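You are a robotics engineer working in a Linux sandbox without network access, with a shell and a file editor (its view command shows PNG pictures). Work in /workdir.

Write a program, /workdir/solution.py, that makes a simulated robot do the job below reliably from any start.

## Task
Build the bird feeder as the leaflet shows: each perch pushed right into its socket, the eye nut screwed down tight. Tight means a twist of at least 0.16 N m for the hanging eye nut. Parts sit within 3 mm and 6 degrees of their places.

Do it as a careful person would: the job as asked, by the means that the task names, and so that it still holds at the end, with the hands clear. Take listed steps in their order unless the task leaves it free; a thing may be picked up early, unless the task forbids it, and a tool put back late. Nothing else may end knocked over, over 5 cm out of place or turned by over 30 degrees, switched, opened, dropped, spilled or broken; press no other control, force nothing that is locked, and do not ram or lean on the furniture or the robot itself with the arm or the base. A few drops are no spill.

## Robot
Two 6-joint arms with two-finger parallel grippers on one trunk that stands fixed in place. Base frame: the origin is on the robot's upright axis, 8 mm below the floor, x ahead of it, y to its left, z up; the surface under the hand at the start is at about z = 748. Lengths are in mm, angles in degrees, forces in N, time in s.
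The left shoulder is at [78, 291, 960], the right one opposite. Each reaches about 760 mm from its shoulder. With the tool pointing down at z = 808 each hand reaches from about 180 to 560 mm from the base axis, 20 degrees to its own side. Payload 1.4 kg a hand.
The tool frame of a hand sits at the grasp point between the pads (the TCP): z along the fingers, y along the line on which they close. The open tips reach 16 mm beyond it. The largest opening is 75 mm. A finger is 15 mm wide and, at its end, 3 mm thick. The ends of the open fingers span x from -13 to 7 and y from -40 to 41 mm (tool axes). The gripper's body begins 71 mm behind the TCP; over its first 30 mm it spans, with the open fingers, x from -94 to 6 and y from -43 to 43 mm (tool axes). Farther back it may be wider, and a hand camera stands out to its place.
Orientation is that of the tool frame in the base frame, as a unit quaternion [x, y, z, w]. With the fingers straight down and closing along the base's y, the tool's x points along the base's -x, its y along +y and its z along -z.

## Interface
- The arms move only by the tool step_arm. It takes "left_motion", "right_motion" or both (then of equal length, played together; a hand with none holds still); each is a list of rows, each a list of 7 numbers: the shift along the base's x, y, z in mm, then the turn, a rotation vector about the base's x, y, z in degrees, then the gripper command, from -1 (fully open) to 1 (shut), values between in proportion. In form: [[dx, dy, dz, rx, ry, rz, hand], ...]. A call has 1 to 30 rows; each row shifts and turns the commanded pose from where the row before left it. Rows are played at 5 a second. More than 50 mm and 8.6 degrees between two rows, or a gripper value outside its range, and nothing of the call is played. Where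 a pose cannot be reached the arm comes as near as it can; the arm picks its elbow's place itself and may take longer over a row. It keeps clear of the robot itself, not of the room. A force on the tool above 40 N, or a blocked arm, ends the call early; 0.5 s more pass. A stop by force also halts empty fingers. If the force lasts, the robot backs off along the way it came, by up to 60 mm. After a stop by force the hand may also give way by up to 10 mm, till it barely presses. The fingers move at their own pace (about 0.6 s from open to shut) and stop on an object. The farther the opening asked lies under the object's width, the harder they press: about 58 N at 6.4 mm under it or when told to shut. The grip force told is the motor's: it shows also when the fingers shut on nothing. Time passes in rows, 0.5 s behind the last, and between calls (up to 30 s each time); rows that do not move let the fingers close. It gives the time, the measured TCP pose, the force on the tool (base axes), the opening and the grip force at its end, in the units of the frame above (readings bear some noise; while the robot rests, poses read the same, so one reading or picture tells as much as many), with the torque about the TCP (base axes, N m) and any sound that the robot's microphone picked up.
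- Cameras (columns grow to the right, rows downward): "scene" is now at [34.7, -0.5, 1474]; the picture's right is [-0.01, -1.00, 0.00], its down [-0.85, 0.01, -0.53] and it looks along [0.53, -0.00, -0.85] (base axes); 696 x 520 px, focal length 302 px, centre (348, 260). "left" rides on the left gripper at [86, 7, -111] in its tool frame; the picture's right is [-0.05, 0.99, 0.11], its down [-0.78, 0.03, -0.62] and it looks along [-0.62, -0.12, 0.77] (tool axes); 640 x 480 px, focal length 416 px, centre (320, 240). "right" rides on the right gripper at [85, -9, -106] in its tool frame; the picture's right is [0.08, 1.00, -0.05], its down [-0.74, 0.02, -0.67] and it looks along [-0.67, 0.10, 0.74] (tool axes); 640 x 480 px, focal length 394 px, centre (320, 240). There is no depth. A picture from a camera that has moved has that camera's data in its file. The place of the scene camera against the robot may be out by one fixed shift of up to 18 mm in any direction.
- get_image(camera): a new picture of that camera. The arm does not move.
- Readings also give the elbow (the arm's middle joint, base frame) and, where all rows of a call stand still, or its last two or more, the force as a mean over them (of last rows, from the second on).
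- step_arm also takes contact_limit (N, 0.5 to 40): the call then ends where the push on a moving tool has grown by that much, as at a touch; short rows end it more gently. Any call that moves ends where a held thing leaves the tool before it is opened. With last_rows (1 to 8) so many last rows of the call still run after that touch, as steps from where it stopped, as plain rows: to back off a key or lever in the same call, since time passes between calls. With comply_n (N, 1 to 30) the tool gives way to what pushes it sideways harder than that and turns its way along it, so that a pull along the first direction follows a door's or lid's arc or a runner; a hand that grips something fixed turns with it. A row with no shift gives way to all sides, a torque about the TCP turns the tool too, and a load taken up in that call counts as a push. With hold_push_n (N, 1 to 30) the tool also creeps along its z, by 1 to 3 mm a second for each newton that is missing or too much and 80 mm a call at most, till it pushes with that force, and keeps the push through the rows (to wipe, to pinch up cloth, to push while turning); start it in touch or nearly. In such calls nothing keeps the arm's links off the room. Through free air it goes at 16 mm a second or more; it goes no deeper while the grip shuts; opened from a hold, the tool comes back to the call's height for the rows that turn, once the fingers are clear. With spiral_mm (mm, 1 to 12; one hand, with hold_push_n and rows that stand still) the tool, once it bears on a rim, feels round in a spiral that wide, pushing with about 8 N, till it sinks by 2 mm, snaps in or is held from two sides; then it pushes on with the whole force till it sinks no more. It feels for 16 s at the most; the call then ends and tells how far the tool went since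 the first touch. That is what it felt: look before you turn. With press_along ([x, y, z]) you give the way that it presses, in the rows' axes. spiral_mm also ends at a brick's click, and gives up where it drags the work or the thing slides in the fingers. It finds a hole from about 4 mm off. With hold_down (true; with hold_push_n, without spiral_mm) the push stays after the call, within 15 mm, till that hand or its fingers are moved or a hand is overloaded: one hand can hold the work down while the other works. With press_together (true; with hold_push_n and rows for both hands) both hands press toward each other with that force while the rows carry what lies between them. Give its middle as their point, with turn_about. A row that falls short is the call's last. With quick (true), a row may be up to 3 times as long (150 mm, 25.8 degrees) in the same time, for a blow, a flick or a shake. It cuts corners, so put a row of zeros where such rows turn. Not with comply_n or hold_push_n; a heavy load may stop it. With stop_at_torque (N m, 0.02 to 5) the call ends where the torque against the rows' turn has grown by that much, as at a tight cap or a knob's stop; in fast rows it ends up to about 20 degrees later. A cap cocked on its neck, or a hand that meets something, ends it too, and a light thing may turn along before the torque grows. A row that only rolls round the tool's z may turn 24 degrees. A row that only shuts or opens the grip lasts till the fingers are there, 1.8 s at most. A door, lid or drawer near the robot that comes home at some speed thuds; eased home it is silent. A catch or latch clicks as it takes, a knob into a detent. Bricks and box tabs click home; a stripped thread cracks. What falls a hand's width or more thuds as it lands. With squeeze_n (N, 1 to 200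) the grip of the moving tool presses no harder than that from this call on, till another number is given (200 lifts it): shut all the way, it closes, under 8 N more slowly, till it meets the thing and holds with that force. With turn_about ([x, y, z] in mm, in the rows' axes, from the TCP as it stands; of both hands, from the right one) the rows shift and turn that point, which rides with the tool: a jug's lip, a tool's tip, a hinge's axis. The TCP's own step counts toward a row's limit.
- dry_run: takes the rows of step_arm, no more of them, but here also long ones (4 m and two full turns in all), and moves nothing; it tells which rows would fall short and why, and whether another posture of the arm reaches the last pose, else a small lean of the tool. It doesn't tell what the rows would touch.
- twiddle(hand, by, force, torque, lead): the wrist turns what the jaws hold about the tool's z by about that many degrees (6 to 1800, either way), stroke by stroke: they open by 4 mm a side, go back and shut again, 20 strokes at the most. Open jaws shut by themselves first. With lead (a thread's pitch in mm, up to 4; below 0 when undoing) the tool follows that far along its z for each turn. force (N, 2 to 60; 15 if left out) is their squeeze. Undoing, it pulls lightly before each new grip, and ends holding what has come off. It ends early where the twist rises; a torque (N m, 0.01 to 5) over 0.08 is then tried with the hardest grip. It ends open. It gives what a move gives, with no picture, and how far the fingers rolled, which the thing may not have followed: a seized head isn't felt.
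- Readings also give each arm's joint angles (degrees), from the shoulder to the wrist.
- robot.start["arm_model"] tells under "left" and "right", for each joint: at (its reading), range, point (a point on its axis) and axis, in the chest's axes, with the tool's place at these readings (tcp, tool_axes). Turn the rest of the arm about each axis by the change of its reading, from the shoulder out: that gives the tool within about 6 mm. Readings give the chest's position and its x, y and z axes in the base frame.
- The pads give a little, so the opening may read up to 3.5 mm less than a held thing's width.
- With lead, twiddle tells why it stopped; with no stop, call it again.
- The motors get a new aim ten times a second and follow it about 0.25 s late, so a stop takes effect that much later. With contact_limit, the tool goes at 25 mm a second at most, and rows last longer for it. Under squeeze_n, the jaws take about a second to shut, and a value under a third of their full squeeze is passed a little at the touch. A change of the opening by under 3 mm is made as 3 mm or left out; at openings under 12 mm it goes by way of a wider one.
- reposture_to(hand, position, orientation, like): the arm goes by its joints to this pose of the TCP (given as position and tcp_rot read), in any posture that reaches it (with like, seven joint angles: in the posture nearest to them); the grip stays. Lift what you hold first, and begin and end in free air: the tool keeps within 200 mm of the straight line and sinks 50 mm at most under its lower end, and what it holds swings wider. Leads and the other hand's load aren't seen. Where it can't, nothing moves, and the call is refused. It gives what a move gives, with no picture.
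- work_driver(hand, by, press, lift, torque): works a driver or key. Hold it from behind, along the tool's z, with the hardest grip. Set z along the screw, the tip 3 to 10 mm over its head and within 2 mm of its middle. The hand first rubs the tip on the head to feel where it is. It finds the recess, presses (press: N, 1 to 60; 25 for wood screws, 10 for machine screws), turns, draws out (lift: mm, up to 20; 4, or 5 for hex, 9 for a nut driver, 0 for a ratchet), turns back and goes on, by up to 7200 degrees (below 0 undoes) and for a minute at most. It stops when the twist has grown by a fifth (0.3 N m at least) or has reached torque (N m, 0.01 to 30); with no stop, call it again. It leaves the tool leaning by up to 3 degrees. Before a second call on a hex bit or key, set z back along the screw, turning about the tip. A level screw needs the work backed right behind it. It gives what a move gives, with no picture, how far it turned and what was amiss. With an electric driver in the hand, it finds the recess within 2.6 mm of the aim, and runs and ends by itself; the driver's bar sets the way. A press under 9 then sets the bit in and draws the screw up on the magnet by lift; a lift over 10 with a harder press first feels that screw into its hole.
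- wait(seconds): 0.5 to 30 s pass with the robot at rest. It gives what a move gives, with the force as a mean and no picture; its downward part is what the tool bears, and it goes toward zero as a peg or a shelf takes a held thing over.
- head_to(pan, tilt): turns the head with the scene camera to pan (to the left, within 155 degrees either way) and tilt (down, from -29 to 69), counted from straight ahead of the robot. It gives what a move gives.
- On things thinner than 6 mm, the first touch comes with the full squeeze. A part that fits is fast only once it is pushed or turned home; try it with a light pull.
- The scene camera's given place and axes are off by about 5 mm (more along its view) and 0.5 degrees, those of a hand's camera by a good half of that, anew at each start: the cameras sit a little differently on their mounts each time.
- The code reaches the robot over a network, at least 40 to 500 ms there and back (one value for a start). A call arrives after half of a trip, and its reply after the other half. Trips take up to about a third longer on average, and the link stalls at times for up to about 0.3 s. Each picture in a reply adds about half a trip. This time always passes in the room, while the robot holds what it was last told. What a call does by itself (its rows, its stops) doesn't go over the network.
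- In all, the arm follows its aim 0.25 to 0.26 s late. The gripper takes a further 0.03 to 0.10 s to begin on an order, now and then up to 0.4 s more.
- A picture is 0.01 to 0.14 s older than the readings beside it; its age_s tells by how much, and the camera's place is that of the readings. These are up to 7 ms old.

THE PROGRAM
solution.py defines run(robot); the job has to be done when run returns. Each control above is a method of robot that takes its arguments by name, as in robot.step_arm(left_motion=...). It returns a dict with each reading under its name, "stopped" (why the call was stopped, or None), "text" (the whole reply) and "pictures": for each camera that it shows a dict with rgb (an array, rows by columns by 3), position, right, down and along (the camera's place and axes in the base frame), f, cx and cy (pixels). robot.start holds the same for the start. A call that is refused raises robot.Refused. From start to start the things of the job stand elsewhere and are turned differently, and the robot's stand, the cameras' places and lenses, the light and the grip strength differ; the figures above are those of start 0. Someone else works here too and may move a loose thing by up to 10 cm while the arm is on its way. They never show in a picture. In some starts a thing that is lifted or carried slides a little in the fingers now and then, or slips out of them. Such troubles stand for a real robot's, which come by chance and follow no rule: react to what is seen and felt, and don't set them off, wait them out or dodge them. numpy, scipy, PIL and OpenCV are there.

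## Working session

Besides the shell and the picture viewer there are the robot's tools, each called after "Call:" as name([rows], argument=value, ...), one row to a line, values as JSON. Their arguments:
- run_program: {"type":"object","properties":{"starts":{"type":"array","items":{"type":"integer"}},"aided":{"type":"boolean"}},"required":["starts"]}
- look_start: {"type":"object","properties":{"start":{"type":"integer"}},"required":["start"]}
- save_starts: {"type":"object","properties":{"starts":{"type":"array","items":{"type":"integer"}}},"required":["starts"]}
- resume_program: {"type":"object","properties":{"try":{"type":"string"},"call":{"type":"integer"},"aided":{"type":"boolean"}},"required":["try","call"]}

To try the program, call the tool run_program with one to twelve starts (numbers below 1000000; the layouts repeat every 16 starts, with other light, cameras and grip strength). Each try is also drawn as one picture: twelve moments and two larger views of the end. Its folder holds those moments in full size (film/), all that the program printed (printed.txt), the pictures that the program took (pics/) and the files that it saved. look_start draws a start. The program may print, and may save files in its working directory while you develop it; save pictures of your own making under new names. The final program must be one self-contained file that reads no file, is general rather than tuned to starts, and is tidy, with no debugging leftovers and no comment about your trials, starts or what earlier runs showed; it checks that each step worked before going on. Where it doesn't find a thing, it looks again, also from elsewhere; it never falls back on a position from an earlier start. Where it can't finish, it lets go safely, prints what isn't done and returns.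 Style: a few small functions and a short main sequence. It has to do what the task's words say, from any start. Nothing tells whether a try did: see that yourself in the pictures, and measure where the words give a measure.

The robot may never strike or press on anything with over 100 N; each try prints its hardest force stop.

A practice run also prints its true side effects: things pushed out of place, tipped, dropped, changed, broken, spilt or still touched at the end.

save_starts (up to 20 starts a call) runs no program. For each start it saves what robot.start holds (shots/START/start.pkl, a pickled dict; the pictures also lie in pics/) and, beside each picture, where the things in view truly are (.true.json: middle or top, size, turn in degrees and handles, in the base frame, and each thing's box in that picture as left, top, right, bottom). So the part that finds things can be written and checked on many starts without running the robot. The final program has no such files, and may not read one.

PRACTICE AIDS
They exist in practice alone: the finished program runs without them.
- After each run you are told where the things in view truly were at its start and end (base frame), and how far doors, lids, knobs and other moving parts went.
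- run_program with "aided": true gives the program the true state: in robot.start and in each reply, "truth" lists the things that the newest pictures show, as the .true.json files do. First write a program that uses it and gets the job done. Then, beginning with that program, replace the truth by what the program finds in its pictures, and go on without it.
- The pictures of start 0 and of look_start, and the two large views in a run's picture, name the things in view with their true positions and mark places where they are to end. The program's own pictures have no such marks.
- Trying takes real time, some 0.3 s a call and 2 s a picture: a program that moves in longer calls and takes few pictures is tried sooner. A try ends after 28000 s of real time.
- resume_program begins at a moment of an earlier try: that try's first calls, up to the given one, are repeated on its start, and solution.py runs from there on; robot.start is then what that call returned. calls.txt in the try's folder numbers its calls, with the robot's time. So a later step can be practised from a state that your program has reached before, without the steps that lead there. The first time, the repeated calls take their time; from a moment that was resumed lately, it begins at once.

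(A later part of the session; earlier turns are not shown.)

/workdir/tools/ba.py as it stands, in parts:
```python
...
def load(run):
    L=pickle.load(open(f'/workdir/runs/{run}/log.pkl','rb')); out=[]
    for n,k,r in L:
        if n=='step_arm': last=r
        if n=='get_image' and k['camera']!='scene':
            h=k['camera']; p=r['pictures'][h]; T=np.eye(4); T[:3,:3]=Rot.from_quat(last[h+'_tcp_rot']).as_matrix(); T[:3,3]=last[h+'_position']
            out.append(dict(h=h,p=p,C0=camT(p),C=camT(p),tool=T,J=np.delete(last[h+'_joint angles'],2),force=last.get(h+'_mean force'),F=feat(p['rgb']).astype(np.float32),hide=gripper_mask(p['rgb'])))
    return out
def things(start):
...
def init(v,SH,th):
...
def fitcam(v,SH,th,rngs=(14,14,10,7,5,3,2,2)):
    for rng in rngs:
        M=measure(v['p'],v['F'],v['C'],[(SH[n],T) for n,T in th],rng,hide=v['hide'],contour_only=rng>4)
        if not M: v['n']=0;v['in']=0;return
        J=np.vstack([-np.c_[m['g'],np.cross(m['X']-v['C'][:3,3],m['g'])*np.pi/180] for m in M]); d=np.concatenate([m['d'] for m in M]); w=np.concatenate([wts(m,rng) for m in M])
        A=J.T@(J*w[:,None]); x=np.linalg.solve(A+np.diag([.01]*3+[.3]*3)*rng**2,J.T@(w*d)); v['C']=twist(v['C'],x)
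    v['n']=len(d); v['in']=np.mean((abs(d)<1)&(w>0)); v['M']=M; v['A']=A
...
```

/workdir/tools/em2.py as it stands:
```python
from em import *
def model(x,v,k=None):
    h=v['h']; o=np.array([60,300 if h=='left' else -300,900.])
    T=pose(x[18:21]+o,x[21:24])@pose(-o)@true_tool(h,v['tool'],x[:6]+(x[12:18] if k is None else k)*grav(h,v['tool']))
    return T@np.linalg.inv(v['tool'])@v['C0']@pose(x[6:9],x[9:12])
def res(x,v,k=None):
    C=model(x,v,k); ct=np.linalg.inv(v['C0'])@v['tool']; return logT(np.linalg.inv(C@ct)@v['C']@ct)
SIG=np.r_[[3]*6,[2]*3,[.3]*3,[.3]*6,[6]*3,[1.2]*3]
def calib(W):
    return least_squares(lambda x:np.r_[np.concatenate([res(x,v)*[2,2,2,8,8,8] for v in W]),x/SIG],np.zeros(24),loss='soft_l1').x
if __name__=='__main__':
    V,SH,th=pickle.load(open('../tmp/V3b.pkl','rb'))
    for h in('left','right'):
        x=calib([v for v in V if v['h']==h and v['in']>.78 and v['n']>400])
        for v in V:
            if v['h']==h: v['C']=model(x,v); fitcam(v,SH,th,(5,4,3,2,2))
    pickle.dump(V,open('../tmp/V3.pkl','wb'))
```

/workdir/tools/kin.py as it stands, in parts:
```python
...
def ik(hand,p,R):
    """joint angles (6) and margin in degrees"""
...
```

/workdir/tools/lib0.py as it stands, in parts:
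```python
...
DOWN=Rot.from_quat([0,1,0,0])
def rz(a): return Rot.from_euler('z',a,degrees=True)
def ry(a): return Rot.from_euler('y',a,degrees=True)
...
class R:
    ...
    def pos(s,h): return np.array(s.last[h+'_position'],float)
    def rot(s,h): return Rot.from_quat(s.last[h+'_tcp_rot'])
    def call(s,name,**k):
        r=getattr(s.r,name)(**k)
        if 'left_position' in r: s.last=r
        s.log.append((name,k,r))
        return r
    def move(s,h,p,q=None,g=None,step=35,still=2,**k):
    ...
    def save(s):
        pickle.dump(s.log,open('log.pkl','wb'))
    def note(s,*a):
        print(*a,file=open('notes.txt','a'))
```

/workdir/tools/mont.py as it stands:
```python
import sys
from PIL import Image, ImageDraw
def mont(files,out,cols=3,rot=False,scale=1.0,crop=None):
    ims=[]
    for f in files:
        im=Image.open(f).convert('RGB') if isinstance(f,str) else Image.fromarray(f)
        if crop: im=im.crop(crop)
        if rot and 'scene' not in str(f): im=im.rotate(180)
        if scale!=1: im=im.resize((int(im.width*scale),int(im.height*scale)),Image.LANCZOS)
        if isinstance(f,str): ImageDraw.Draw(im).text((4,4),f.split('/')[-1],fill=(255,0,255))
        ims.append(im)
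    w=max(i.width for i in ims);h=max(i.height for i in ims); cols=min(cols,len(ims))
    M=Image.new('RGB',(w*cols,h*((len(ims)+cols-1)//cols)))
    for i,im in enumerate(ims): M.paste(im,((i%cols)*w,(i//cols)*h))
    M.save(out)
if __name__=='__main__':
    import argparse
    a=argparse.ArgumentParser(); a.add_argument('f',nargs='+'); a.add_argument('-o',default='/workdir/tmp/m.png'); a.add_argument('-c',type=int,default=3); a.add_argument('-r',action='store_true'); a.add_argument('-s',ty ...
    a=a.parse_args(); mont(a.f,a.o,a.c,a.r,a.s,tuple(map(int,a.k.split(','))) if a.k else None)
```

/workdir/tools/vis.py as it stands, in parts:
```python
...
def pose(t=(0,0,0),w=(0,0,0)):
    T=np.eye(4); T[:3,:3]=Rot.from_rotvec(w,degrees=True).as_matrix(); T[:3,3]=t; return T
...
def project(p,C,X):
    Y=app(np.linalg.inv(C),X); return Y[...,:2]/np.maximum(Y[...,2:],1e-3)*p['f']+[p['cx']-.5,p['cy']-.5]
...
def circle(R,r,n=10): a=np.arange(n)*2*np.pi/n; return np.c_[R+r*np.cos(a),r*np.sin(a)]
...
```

```bash
cd /workdir/tools; python - <<'E'
import json
for s in (0,16,32,3,19,35,51,100003):
    t=json.load(open(f'/workdir/shots/{s}/pics/000_scene.true.json'))['things']
    print(s,[(x['name'][:6],[int(a) for a in x['centre']],int(x['yaw']),int(x['size'][2])) for x in t if x['name'] in('feeder base','hanging eye nut','tube lid')])
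E
cat > em3.py <<'E'
from em2 import *
V3,SH,th=pickle.load(open('../tmp/V3b.pkl','rb')); sets={}
for v in V3: v['n']=sum(len(m['d']) for m in v['M'])
for st in(3,4,10):
    if st==3: V=V3
    else:
        th=things(st); V=load(f'007_start{st}')
        for v in V: init(v,SH,th); fitcam(v,SH,th)
    for h in('left','right'):
        W=[v for v in V if v['h']==h]
        if st!=3:
            x=calib([v for v in W if v['in']>.7 and v['n']>400])
            for v in W: v['C']=model(x,v); fitcam(v,SH,th,(5,4,3,2,2,2))
        for a,b in zip(W[1:],W): a['dir']=np.sign(a['J']-b['J'])
        W=[{k:v[k] for k in('h','tool','C','C0','J','dir','A','force')} for v in W[1:] if v['in']>.7 and v['n']>350]; sets[st,h]=W
pickle.dump(sets,open('../tmp/sets.pkl','wb'))
E
python em3.py; cat > em4.py <<'E'
from em2 import *
sets=pickle.load(open('../tmp/sets.pkl','rb'))
for key,W in sets.items():
    x=calib(W); R=np.array([res(x,v) for v in W])
    print(key,len(W),'q',x[:6].round(1),'mnt',x[6:12].round(1),'k',x[13:17].round(2),'base',x[18:].round(1),'rms',R.std(0).round(2))
    # backlash by direction of last motion
    sg=1 if key[1]=='left' else -1
    def f(y):
        out=[]
        for v in W:
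            z=y[:24].copy(); z[:6]+=y[24:30]*v['dir']*[-sg,1,1,1,-sg,-sg]; out.append(res(z,v))
        return np.array(out)
    y=least_squares(lambda y:np.r_[(f(y)*[2,2,2,8,8,8]).ravel(),y[:24]/SIG,y[24:]/.5],np.r_[x,np.zeros(6)],loss='soft_l1').x
    print('      backlash',y[24:].round(2),'rms',f(y).std(0).round(2))
E
python em4.py
```

```text
0 [('feeder', [489, 36, 872], -95, 247), ('tube l', [260, -266, 760], -158, 24), ('hangin', [365, -301, 756], 71, 44)]
16 [('feeder', [489, 36, 872], -95, 247), ('tube l', [260, -266, 760], -158, 24), ('hangin', [365, -301, 756], 71, 44)]
32 [('feeder', [489, 36, 872], -95, 247), ('tube l', [260, -266, 760], -158, 24), ('hangin', [365, -301, 756], 71, 44)]
3 [('feeder', [528, 56, 877], 102, 258), ('tube l', [607, -241, 760], -165, 25), ('hangin', [601, -124, 756], -21, 46)]
19 [('feeder', [528, 56, 877], 102, 258), ('tube l', [607, -241, 760], -165, 25), ('hangin', [601, -124, 756], -21, 46)]
35 [('feeder', [528, 56, 877], 102, 258), ('tube l', [607, -241, 760], -165, 25), ('hangin', [601, -124, 756], -21, 46)]
51 [('feeder', [528, 56, 877], 102, 258), ('tube l', [607, -241, 760], -165, 25), ('hangin', [601, -124, 756], -21, 46)]
100003 [('feeder', [528, 56, 877], 102, 258), ('tube l', [607, -241, 760], -165, 25), ('hangin', [601, -124, 756], -21, 46)]
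(3, 'left') 31 q [-0.4  0.1  0.4 -0.8 -2.   0.9] mnt [ 0.7  0.2  1.2  0.2 -0.2 -0.2] k [0.04 0.01 0.14 0.3 ] base [-0.7 -3.3 -1.3 -0.3 -1.  -0.1] rms [0.29 0.73 0.4  0.09 0.08 0.11]
      backlash [-0.12 -0.01  0.01 -0.02 -0.08 -0.05] rms [0.3  0.53 0.33 0.07 0.07 0.06]
(3, 'right') 24 q [ 0.4 -0.2  0.3 -4.2  1.8 -2.4] mnt [ 1.3  0.5 -0.7 -0.3 -0.1 -0.2] k [0.05 0.04 0.28 0.82] base [-14.7   6.1   2.3   0.3  -0.5   0.1] rms [0.39 0.61 0.3  0.08 0.06 0.13]
      backlash [-0.11 -0.   -0.01  0.   -0.03  0.01] rms [0.34 0.41 0.21 0.07 0.06 0.08]
(4, 'left') 3 q [ 0.4  0.3 -0.4 -0.5  0.7 -5.2] mnt [0.2 0.5 1.3 0.2 0.1 0. ] k [0.03 0.02 0.12 0.  ] base [-2.2  1.5 -1.4  0.4 -0.5  0.1] rms [0.11 0.09 0.2  0.04 0.03 0.05]
      backlash [-0.01  0.01 -0.1  -0.26  0.02 -0.07] rms [0.04 0.13 0.1  0.03 0.01 0.05]
(4, 'right') 19 q [ 0.  -0.4  0.6 -1.6  0.6 -0.7] mnt [-1.6 -4.7 -0.   0.1 -0.2 -0.1] k [0.07 0.07 0.57 0.96] base [-2.5  2.4  0.1  0.2 -0.8  0. ] rms [0.38 0.56 0.49 0.08 0.08 0.13]
      backlash [-0.11 -0.04 -0.02  0.   -0.06 -0.03] rms [0.37 0.41 0.43 0.07 0.09 0.1 ]
(10, 'left') 19 q [ 0.1 -0.   1.1  4.1  0.6 -0.5] mnt [ 2.1  2.2 -1.4 -0.2  0.2  0. ] k [ 0.03 -0.09  0.29  0.49] base [19.7  0.1 -2.8  0.3 -0.5  0. ] rms [0.65 0.78 0.57 0.09 0.15 0.16]
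      backlash [-0.16 -0.    0.06  0.04 -0.09 -0.02] rms [0.36 0.51 0.6  0.08 0.16 0.1 ]
(10, 'right') 21 q [-0.6  0.2  0.4  0.1 -2.2 -3. ] mnt [0.2 1.  3.4 0.1 0.2 0.1] k [ 0.06 -0.01  0.36  0.19] base [ 2.5  0.1 -2.3 -0.3 -1.1 -0.1] rms [0.51 0.52 0.44 0.07 0.09 0.11]
      backlash [-0.12 -0.01 -0.    0.01 -0.06 -0.02] rms [0.39 0.32 0.41 0.06 0.09 0.06]
```

```bash
cd /workdir/tools
python - <<'E'
from em2 import *
from mont import mont
sets=pickle.load(open('../tmp/sets.pkl','rb')); V,SH,th=pickle.load(open('../tmp/V3b.pkl','rb'))
out=[]
for h in('left','right'):
    x=calib(sets[3,h]); v=[v for v in V if v['h']==h][3]; M=np.linalg.inv(v['tool'])@v['C0']@pose(x[6:9],x[9:12])
    im=(255*(v['p']['rgb']/255.)**.6).astype(np.uint8)
    for sg in(1,-1):
        w=37.5
        for (x0,y0,z0),(x1,y1,z1) in [((6,0,16),(6,0,-60)),((-6,0,16),(-60,0,-50))]:
            u=project(v['p'],M,np.array([[x0,sg*(w+y0),z0],[x1,sg*(w+y1),z1]])); cv2.line(im,tuple(u[0].astype(int)),tuple(u[1].astype(int)),(255,0,0),1)
        for z in range(-70,21,10):
            for y in range(0,41,10):
                u=project(v['p'],M,np.array([6,sg*(w+y),z])); cv2.circle(im,tuple(u.round().astype(int)),1,(0,255,255) if z else (255,255,0),-1)
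    out.append(im[130:])
mont(out,'../tmp/m.png',2,scale=1.5)
E
cd ..; cat tools/lib0.py tools/kin.py > solution.py; cat >> solution.py <<'E'
def run(robot):
    s=R(robot); h='left'
    def rows(R): return s.call('step_arm',left_motion=[[float(x) for x in r]+[-1.] for r in R])
    def err(p,q): return np.r_[p-s.pos(h),(q*s.rot(h).inv()).as_rotvec(degrees=True)]
    def J(): return np.array(ik(h,s.pos(h),s.rot(h))[0])
    s.move(h,[400,300,1000],ry(-40)*DOWN)
    q=rz(-28)*ry(-57)*DOWN; p=np.array([500,130,1070.]); s.move(h,p,q)
    for k in range(8): e=err(p,q); s.note('it',e.round(2)); rows([e,np.zeros(6)])
    for ax in range(3):
        for sg in(1,-1):
            out=[]
            for k in range(10):
                a=s.pos(h); d=np.zeros(6); d[ax]=sg*.7; rows([d]); out.append(round(float(s.pos(h)[ax]-a[ax]),1))
            s.note('ax',ax,sg,out)
    for trial in range(4):
        p=p+np.random.default_rng(trial).normal(0,2,3)
        for k in range(4):
            e=err(p,q); s.note('dither',e.round(2)); D=np.array([1,-1,1,.15,.15,.15]); a=[0,4,-4,3,-3,2,-2,1,-1,0,0]
            rows([e]+[D*(b-c) for b,c in zip(a[1:],a)])
    a=s.pos(h); s.call('wait',seconds=5); s.note('wait',s.pos(h)-a)
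    s.save()
E
```

```text
(no output)
```

View /workdir/tmp/m.png

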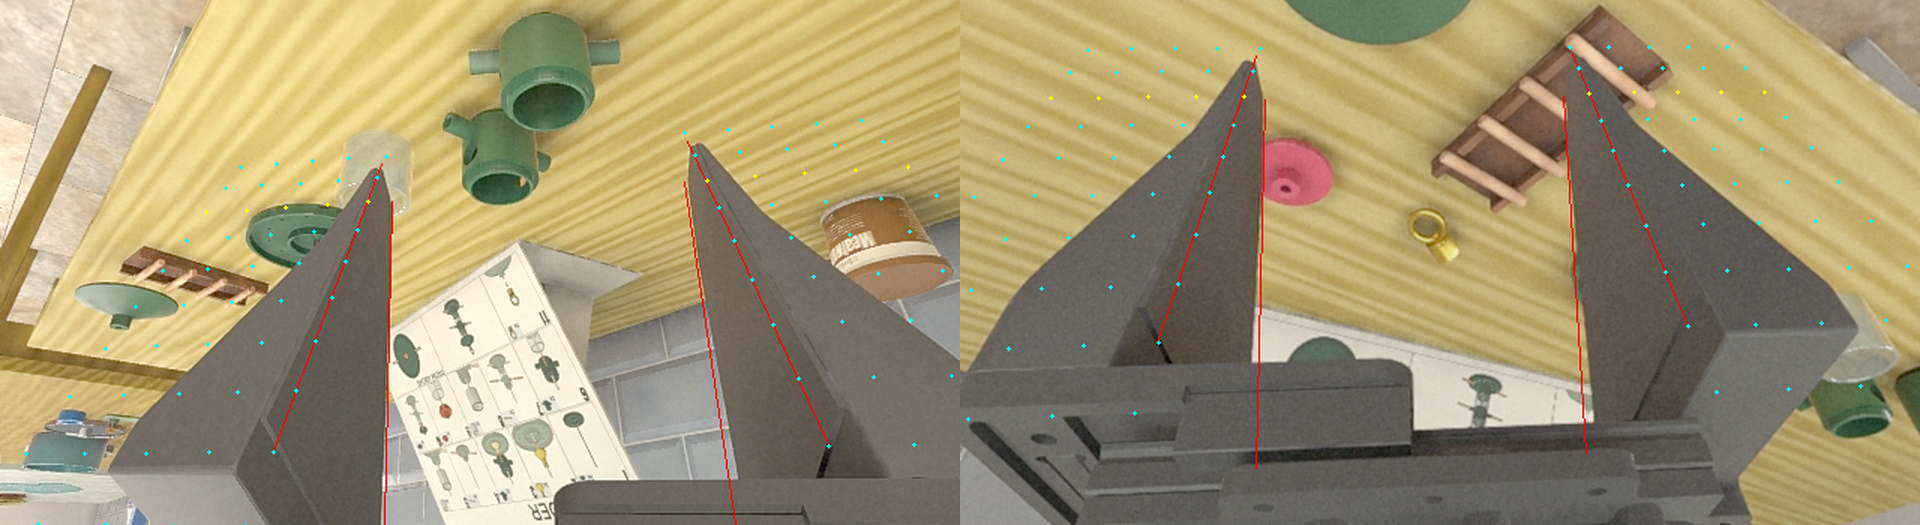

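Call:
run_program(starts=[3])

```text
start 3: the program ran to its end; ended at 109 s after 87 calls; force stops 0; side effects: none; picture: runs/010_start3/film.png
truly, at the start (base frame, mm): feeder base middle [528.0, 56.0, 877.0], turned 102.0 degrees; seed cone middle [348.0, 401.0, 766.0], turned 148.0 degrees; port ring middle [538.0, 329.0, 778.0], turned 7.0 degrees; wooden perch middle [415.0, -125.0, 763.0], turned -93.0 degrees; wooden perch middle [452.0, -127.0, 763.0], turned 87.0 degrees; seed tube middle [483.0, 235.0, 774.0], turned 26.0 degrees; port ring middle [490.0, 419.0, 778.0], turned 49.0 degrees; wooden perch middle [489.0, -129.0, 763.0], turned -93.0 degrees; wooden perch middle [527.0, -131.0, 763.0], turned -91.0 degrees; seed tube middle [445.0, 526.0, 774.0], turned -17.0 degrees; tube lid middle [607.0, -241.0, 760.0], turned -165.0 degrees; rain roof middle [435.0, -279.0, 767.0], turned 172.0 degrees; hanging eye nut middle [601.0, -124.0, 756.0], turned -21.0 degrees; perch rest middle [471.0, -128.0, 755.0], turned -93.0 degrees
truly, at the end (base frame, mm): feeder base middle [528.0, 56.0, 877.0], turned 102.0 degrees; seed cone middle [348.0, 401.0, 766.0], turned 148.0 degrees; port ring middle [538.0, 329.0, 778.0], turned 7.0 degrees; wooden perch middle [415.0, -125.0, 763.0], turned -93.0 degrees; wooden perch middle [452.0, -127.0, 763.0], turned 87.0 degrees; seed tube middle [483.0, 235.0, 774.0], turned 26.0 degrees; port ring middle [490.0, 419.0, 778.0], turned 49.0 degrees; wooden perch middle [489.0, -129.0, 763.0], turned -93.0 degrees; wooden perch middle [527.0, -131.0, 763.0], turned -91.0 degrees; seed tube middle [445.0, 526.0, 774.0], turned -17.0 degrees; tube lid middle [607.0, -241.0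, 760.0], turned -165.0 degrees; rain roof middle [435.0, -279.0, 767.0], turned 172.0 degrees; hanging eye nut middle [601.0, -124.0, 756.0], turned -21.0 degrees; perch rest middle [471.0, -128.0, 755.0], turned -93.0 degrees; leaflet middle [832.0, 17.0, 880.0], turned -78.0 degrees
```

```bash
cd /workdir; cat $(ls -d runs/* | tail -1)/notes.txt
```

```text
left cmd [ 400.  300. 1000.] err [ 0.3  0.  -0.5] [ 0.3  0.4 -0.1] F [2.4, -0.6, 1.7] None
left cmd [ 500.  130. 1070.] err [-3.4  3.7 -0.5] [0.2 0.5 0.8] F [-3.3, 1.3, -1.6] None
it [ 3.4  -3.7   0.5  -0.15 -0.46 -0.77]
it [-0.2   1.8  -0.6   0.19 -0.    0.29]
it [-1.4   1.1  -1.3   0.23  0.35  0.12]
it [-1.3   1.3  -1.2   0.05  0.29  0.18]
it [-1.    0.6  -0.5   0.02  0.14  0.17]
it [-0.5   0.3   0.5  -0.12  0.02  0.11]
it [-0.3   0.    1.   -0.09 -0.1   0.02]
it [ 0.3  -0.2   2.2  -0.08 -0.26 -0.09]
ax 0 1 [0.0, 0.0, 0.2, 0.1, 0.0, 0.1, 0.5, 1.8, 0.6, 0.5]
ax 0 -1 [0.0, 0.0, 0.1, -0.2, 0.1, -0.2, -0.2, -0.2, -1.0, -1.5]
ax 1 1 [1.3, 0.0, 0.1, 0.6, 0.5, 0.6, 0.6, 0.8, 0.6, 0.5]
ax 1 -1 [0.0, -0.3, -0.6, 0.1, -0.6, -0.4, -0.2, -0.7, 0.0, -0.5]
ax 2 1 [0.0, 0.1, -0.2, 0.9, 0.6, -0.2, 2.1, 0.9, 0.5, 0.7]
ax 2 -1 [0.3, 0.0, -0.1, 0.0, 0.0, 0.1, 0.3, 0.0, 0.0, -1.6]
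dither [ 0.25 -3.06 -0.02 -0.07  0.    0.01]
dither [ 1.45  1.24  2.68 -0.16  0.03 -0.04]
dither [-0.95  0.64 -0.92  0.14  0.01  0.14]
dither [ 0.85 -1.06  0.68 -0.14 -0.08 -0.13]
dither [ 0.34  2.08 -0.56  0.07  0.13  0.07]
dither [ 1.34 -0.92  1.64 -0.16 -0.4  -0.25]
dither [-0.76  1.08 -0.96  0.25  0.24  0.29]
dither [-0.16 -1.22 -0.76 -0.23  0.15 -0.36]
dither [ 0.22 -0.57  0.02  0.1  -0.14  0.13]
dither [ 1.62  0.33  0.52  0.1  -0.14  0.13]
dither [-0.68 -0.07 -0.68 -0.09  0.11 -0.16]
dither [-0.38  0.13 -0.58 -0.05  0.06  0.03]
dither [ 4.1  -4.28  1.55  0.07 -0.24  0.39]
dither [ 0.1  -0.88 -0.05 -0.08  0.11 -0.4 ]
dither [-0.9  -0.58  1.65  0.18 -0.06  0.02]
dither [ 0.    0.32 -2.55 -0.06  0.26  0.1 ]
wait [0. 0. 0.]
```

```bash
cd /workdir; cat >> tools/kin.py <<'E'
def fk(hand,J):
    s=1 if hand=='left' else -1; a=np.radians(J); az=-s*a[0]; e=np.array([np.cos(az),np.sin(az),0]); n=np.array([-e[1],e[0],0]); up=np.array([0,0,1.])
    d=lambda t:np.sin(t)*e+np.cos(t)*up
    zp=d(a[1]+a[2]+a[3]); W=np.array([60,300*s,960])+20*e+264*d(a[1])+252.24*d(a[1]+a[2]-np.radians(13.76))+74*zp
    b=s*(a[4]-np.pi/2); z=np.cos(b)*zp+np.sin(b)*n; x0=np.cross(n,zp); y0=np.cross(z,x0); c=s*a[5]; x=np.cos(c)*x0-np.sin(c)*y0
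    R=np.c_[x,np.cross(z,x),z]; return W+R@[44,0,166.4],Rot.from_matrix(R)
E
cat tools/lib0.py tools/kin.py > solution.py; cat >> solution.py <<'E'
def run(robot):
    s=R(robot); h='left'
    def play(ps):
        rows=[]
        for p,q in ps:
            p0,q0=s.cmd[h]; rows.append([*map(float,p-p0),*map(float,(q*q0.inv()).as_rotvec(degrees=True)),-1.]); s.cmd[h]=[p,q]
        s.call('step_arm',left_motion=rows)
    def J(): return np.array(ik(h,s.pos(h),s.rot(h))[0])
    s.move(h,[400,300,1000],ry(-40)*DOWN)
    q=rz(-28)*ry(-57)*DOWN; p=np.array([500,130,1070.]); s.move(h,p,q)
    G=ik(h,p,q)[0]
    for name,prof in (('fast',[.5,1,1,.5,0,0]),('slow',[.5,1,1,.8,.6,.4,.2,0,0]),('taper',[.5,1,1,.6,.3,.15,.06,0,0])):
        C=G.copy(); B=np.array([1.2,-1.2,-1.5,2,2,2])
        for k in range(6):
            play([fk(h,C+B*a) for a in prof]); e=J()-G
            s.note(name,(s.pos(h)-p).round(1),e.round(2),'lag',(J()-C).round(2)); C=C-e*(1 if k<2 else .5)
    for dz in (3,1.5):
      for rep in range(2):
        play([(p+[0,0,a],q) for a in(15,30,30,30)])
        out=[]
        play([(p+[0,0,a],q) for a in np.arange(30,10,-dz)])
        for z in np.arange(10,-12,-3):
            play([(p+[0,0,a],q) for a in np.arange(z,z-3,-dz)]); out.append((s.pos(h)-s.cmd[h][0]).round(1).tolist())
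        s.note('desc',dz,out)
    s.save()
E
```

```text
(no output)
```

Call:
run_program(starts=[3])

```text
start 3: the program ran to its end; ended at 88 s after 60 calls; force stops 0; side effects: none; picture: runs/011_start3/film.png
truly, at the start (base frame, mm): feeder base middle [528.0, 56.0, 877.0], turned 102.0 degrees; seed cone middle [348.0, 401.0, 766.0], turned 148.0 degrees; port ring middle [538.0, 329.0, 778.0], turned 7.0 degrees; wooden perch middle [415.0, -125.0, 763.0], turned -93.0 degrees; wooden perch middle [452.0, -127.0, 763.0], turned 87.0 degrees; seed tube middle [483.0, 235.0, 774.0], turned 26.0 degrees; port ring middle [490.0, 419.0, 778.0], turned 49.0 degrees; wooden perch middle [489.0, -129.0, 763.0], turned -93.0 degrees; wooden perch middle [527.0, -131.0, 763.0], turned -91.0 degrees; seed tube middle [445.0, 526.0, 774.0], turned -17.0 degrees; tube lid middle [607.0, -241.0, 760.0], turned -165.0 degrees; rain roof middle [435.0, -279.0, 767.0], turned 172.0 degrees; hanging eye nut middle [601.0, -124.0, 756.0], turned -21.0 degrees; perch rest middle [471.0, -128.0, 755.0], turned -93.0 degrees
truly, at the end (base frame, mm): feeder base middle [528.0, 56.0, 877.0], turned 102.0 degrees; seed cone middle [348.0, 401.0, 766.0], turned 148.0 degrees; port ring middle [538.0, 329.0, 778.0], turned 7.0 degrees; wooden perch middle [415.0, -125.0, 763.0], turned -93.0 degrees; wooden perch middle [452.0, -127.0, 763.0], turned 87.0 degrees; seed tube middle [483.0, 235.0, 774.0], turned 26.0 degrees; port ring middle [490.0, 419.0, 778.0], turned 49.0 degrees; wooden perch middle [489.0, -129.0, 763.0], turned -93.0 degrees; wooden perch middle [527.0, -131.0, 763.0], turned -91.0 degrees; seed tube middle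 [445.0, 526.0, 774.0], turned -17.0 degrees; tube lid middle [607.0, -241.0, 760.0], turned -165.0 degrees; rain roof middle [435.0, -279.0, 767.0], turned 172.0 degrees; hanging eye nut middle [601.0, -124.0, 756.0], turned -21.0 degrees; perch rest middle [471.0, -128.0, 755.0], turned -93.0 degrees; leaflet middle [832.0, 17.0, 880.0], turned -78.0 degrees
```

```bash
cd /workdir; cat $(ls -d runs/* | tail -1)/notes.txt
```

```text
left cmd [ 400.  300. 1000.] err [ 0.3  0.  -0.5] [ 0.3  0.4 -0.1] F [2.4, -0.6, 1.7] None
left cmd [ 500.  130. 1070.] err [-3.5  3.8 -0.6] [-0.1  0.4  0.7] F [-3.5, 1.3, -1.8] None
fast [-2.3 -0.8  6.8] [ 0.34 -0.84 -0.11  0.18  0.59  0.49] lag [ 0.34 -0.84 -0.11  0.18  0.59  0.49]
fast [ 1.1  0.3 -0.8] [-0.06  0.31 -0.29  0.16 -0.04 -0.35] lag [ 0.28 -0.53 -0.4   0.34  0.55  0.14]
fast [ 0.1 -0.2 -1.3] [ 0.02  0.27 -0.26  0.35  0.09  0.34] lag [ 0.3  -0.26 -0.66  0.69  0.63  0.49]
fast [0.3 0.  1.4] [-0.   -0.12  0.01 -0.19  0.09  0.28] lag [ 0.29 -0.51 -0.51  0.32  0.68  0.59]
fast [0.3 0.1 3.3] [-0.22 -0.21 -0.17 -0.1  -0.56 -0.01] lag [ 0.07 -0.66 -0.69  0.32  0.08  0.45]
fast [0.3 0.7 0.3] [ 0.06  0.04 -0.18  0.21  0.37 -0.19] lag [ 0.24 -0.51 -0.78  0.57  0.73  0.26]
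slow [-1.3  0.1  2.6] [ 0.26 -0.41 -0.    0.19  0.67  0.1 ] lag [ 0.26 -0.41 -0.    0.19  0.67  0.1 ]
slow [1.  0.2 2. ] [-0.06  0.11 -0.48  0.21  0.1   0.36] lag [ 0.2  -0.3  -0.48  0.39  0.77  0.47]
slow [0.  0.3 2.1] [-0.13 -0.03 -0.39  0.35 -0.24  0.07] lag [ 0.08 -0.33 -0.87  0.75  0.53  0.53]
slow [-0.3 -0.1  0.1] [ 0.09 -0.02 -0.04  0.12  0.15 -0.16] lag [ 0.23 -0.34 -0.72  0.69  0.8   0.34]
slow [-0.4 -0.8  0.5] [-0.   -0.05  0.   -0.03 -0.29  0.09] lag [ 0.19 -0.38 -0.69  0.6   0.43  0.51]
slow [-0.6 -1.1 -1. ] [ 0.27 -0.04  0.24 -0.18  0.35  0.04] lag [ 0.46 -0.39 -0.45  0.44  0.93  0.5 ]
taper [-0.2 -0.4  4.3] [ 0.26 -0.06 -0.84  0.75  0.72  0.48] lag [ 0.26 -0.06 -0.84  0.75  0.72  0.48]
taper [-0.4  0.6  0.2] [-0.06 -0.2   0.25 -0.15 -0.08 -0.21] lag [ 0.2  -0.26 -0.59  0.6   0.65  0.27]
taper [-0.9  0.3  1. ] [-0.05 -0.22  0.06  0.11 -0.06  0.33] lag [ 0.15 -0.48 -0.54  0.71  0.59  0.59]
taper [0.3 0.3 3. ] [-0.08 -0.02 -0.55  0.42 -0.09  0.03] lag [ 0.1  -0.39 -1.12  1.07  0.53  0.46]
taper [-0.1 -1.3  1.1] [ 0.17 -0.01 -0.14 -0.01  0.07  0.07] lag [ 0.31 -0.39 -0.98  0.86  0.64  0.52]
taper [-0.2  0.3 -1.8] [ 0.08 -0.05  0.41 -0.28  0.24 -0.22] lag [ 0.3  -0.43 -0.5   0.58  0.85  0.26]
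desc 3 [[-0.1, 0.3, 4.2], [0.1, 0.2, 3.8], [0.3, 0.2, 2.8], [0.2, 0.2, 2.3], [0.1, 0.1, 1.6], [-0.2, 0.6, 0.3], [-0.1, 0.0, 0.1], [-0.3, 0.0, -0.4]]
desc 3 [[-0.1, 0.4, 2.2], [0.5, 0.3, 3.1], [0.0, 0.3, 2.6], [0.2, 0.0, 1.1], [0.6, 0.5, 1.7], [0.6, 0.4, 1.1], [1.1, 0.3, 1.4], [0.9, 0.0, 1.1]]
desc 1.5 [[0.6, 0.3, 4.0], [0.1, 0.1, 2.8], [0.2, 0.5, 2.3], [0.4, 0.6, 1.4], [0.5, 0.7, 1.3], [0.2, 0.3, -0.2], [0.1, 0.3, -0.7], [0.1, 0.5, -0.7]]
desc 1.5 [[0.4, 0.4, 2.3], [0.3, 0.7, 1.8], [0.4, 0.5, 1.6], [0.4, 0.6, 0.9], [0.4, 0.2, 0.4], [0.4, 1.0, 0.1], [0.4, 0.5, 0.2], [0.7, 0.2, 0.8]]
```

```bash
cd /workdir; ls; ls tools runs | head -80; cat tools/lib0.py; cat tools/kin.py
```

```text
pics
runs
shots
solution.py
start0
tmp
tools
runs:
002_start1
003_start3
004_start3
005_start3
006_start3
007_start10
007_start3
007_start4
008_start3
010_start3
011_start3

tools:
ba.py
ba2.py
boxpnp.py
common.py
em.py
em2.py
em3.py
em4.py
kin.py
lib0.py
mont.py
tab.py
vis.py
import numpy as np, pickle
from scipy.spatial.transform import Rotation as Rot
DOWN=Rot.from_quat([0,1,0,0])
def rz(a): return Rot.from_euler('z',a,degrees=True)
def ry(a): return Rot.from_euler('y',a,degrees=True)
def rx(a): return Rot.from_euler('x',a,degrees=True)
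class R:
    def __init__(s,robot):
        s.r=robot; s.last=robot.start; s.log=[]
        s.cmd={h:[np.array(s.last[h+'_position'],float),Rot.from_quat(s.last[h+'_tcp_rot'])] for h in('left','right')}
        s.g={'left':-1,'right':-1}
    def pos(s,h): return np.array(s.last[h+'_position'],float)
    def rot(s,h): return Rot.from_quat(s.last[h+'_tcp_rot'])
    def call(s,name,**k):
        r=getattr(s.r,name)(**k)
        if 'left_position' in r: s.last=r
        s.log.append((name,k,r))
        return r
    def move(s,h,p,q=None,g=None,step=35,still=2,**k):
        p0,q0=s.cmd[h]; q=q0 if q is None else q; p=np.array(p,float)
        if g is not None: s.g[h]=g
        d=p-p0; w=(q*q0.inv()).as_rotvec(degrees=True)
        n=int(max(1,np.ceil(np.linalg.norm(d)/step),np.ceil(np.linalg.norm(w)/7)))
        rows=[[*(d/n),*(w/n),s.g[h]]]*n+[[0]*6+[s.g[h]]]*still
        rows=[[float(x) for x in r] for r in rows]
        for i in range(0,len(rows),30):
            r=s.call('step_arm',**{h+'_motion':rows[i:i+30]},**k)
        s.cmd[h]=[p,q]
        s.note(h,"cmd",p.round(1),"err",(s.pos(h)-p).round(1),(s.rot(h)*q.inv()).as_rotvec(degrees=True).round(1),"F",r[h+"_contact_force"],r["stopped"])
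        return r
    def save(s):
        pickle.dump(s.log,open('log.pkl','wb'))
    def note(s,*a):
        print(*a,file=open('notes.txt','a'))
import numpy as np
from scipy.spatial.transform import Rotation as Rot
LIM=np.array([[-148,173],[-88,118],[16,175],[-88,88],[2,178],[-118,118]],float)
def ik(hand,p,R):
    """joint angles (6) and margin in degrees"""
    s=1 if hand=='left' else -1
    R=R.as_matrix() if isinstance(R,Rot) else R
    W=np.asarray(p,float)-R@np.array([44.0,0,166.4])
    d=W[:2]-np.array([60,300*s]); r=np.hypot(*d); e=np.array([d[0]/r,d[1]/r,0]); n=np.array([-e[1],e[0],0])
    j1=-s*np.degrees(np.arctan2(e[1],e[0]))
    z=R[:,2]; zn=z@n; zp=z-zn*n; zp/=np.linalg.norm(zp)
    pit=np.degrees(np.arctan2(zp@e,zp[2]))%360
    j5=90+s*np.degrees(np.arcsin(np.clip(zn,-1,1)))
    P=W-74*zp; a=(P[:2]-np.array([60,300*s]))@e[:2]-20; b=P[2]-960
    L1,L2=264.0,252.24; D=np.hypot(a,b); c=(D*D-L1*L1-L2*L2)/(2*L1*L2)
    if c>1: return None,-(D-L1-L2)-5
    q=np.arccos(max(c,-1)); j2=np.degrees(np.arctan2(a,b)-np.arctan2(L2*np.sin(q),L1+L2*np.cos(q))); j3=np.degrees(q)+13.76
    j4=pit-j2-j3
    x0=np.cross(n,zp); y0=np.cross(z,x0)
    j6=s*np.degrees(np.arctan2(-(R[:,0]@y0),R[:,0]@x0))
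    J=np.array([j1,j2,j3,j4,j5,j6])
    return J,min((J-LIM[:,0]).min(),(LIM[:,1]-J).min())
def axes(hand,T):
    """points and axes of six joints for read tool pose T"""
    s=1 if hand=='left' else -1
    R=T[:3,:3]; W=T[:3,3]-R@np.array([44.0,0,166.4]); O=np.array([60,300*s,960.]); d=W-O; d[2]=0; e=d/np.linalg.norm(d); n=np.array([-e[1],e[0],0])
    z=R[:,2]; zp=z-(z@n)*n; zp/=np.linalg.norm(zp); P=W-74*zp; S=O+20*e; D=np.linalg.norm(P-S); u=(P-S)/D
    a=min((D*D+264**2-252.24**2)/(2*D),264); E=S+a*u+np.sqrt(264**2-a*a)*np.cross(u,n)
    return np.array([O,S,E,P,W,W]),np.array([[0,0,1.],n,n,n,np.cross(n,zp),z])
def fk(hand,J):
    s=1 if hand=='left' else -1; a=np.radians(J); az=-s*a[0]; e=np.array([np.cos(az),np.sin(az),0]); n=np.array([-e[1],e[0],0]); up=np.array([0,0,1.])
    d=lambda t:np.sin(t)*e+np.cos(t)*up
    zp=d(a[1]+a[2]+a[3]); W=np.array([60,300*s,960])+20*e+264*d(a[1])+252.24*d(a[1]+a[2]-np.radians(13.76))+74*zp
    b=s*(a[4]-np.pi/2); z=np.cos(b)*zp+np.sin(b)*n; x0=np.cross(n,zp); y0=np.cross(z,x0); c=s*a[5]; x=np.cos(c)*x0-np.sin(c)*y0
    R=np.c_[x,np.cross(z,x),z]; return W+R@[44,0,166.4],Rot.from_matrix(R)
```

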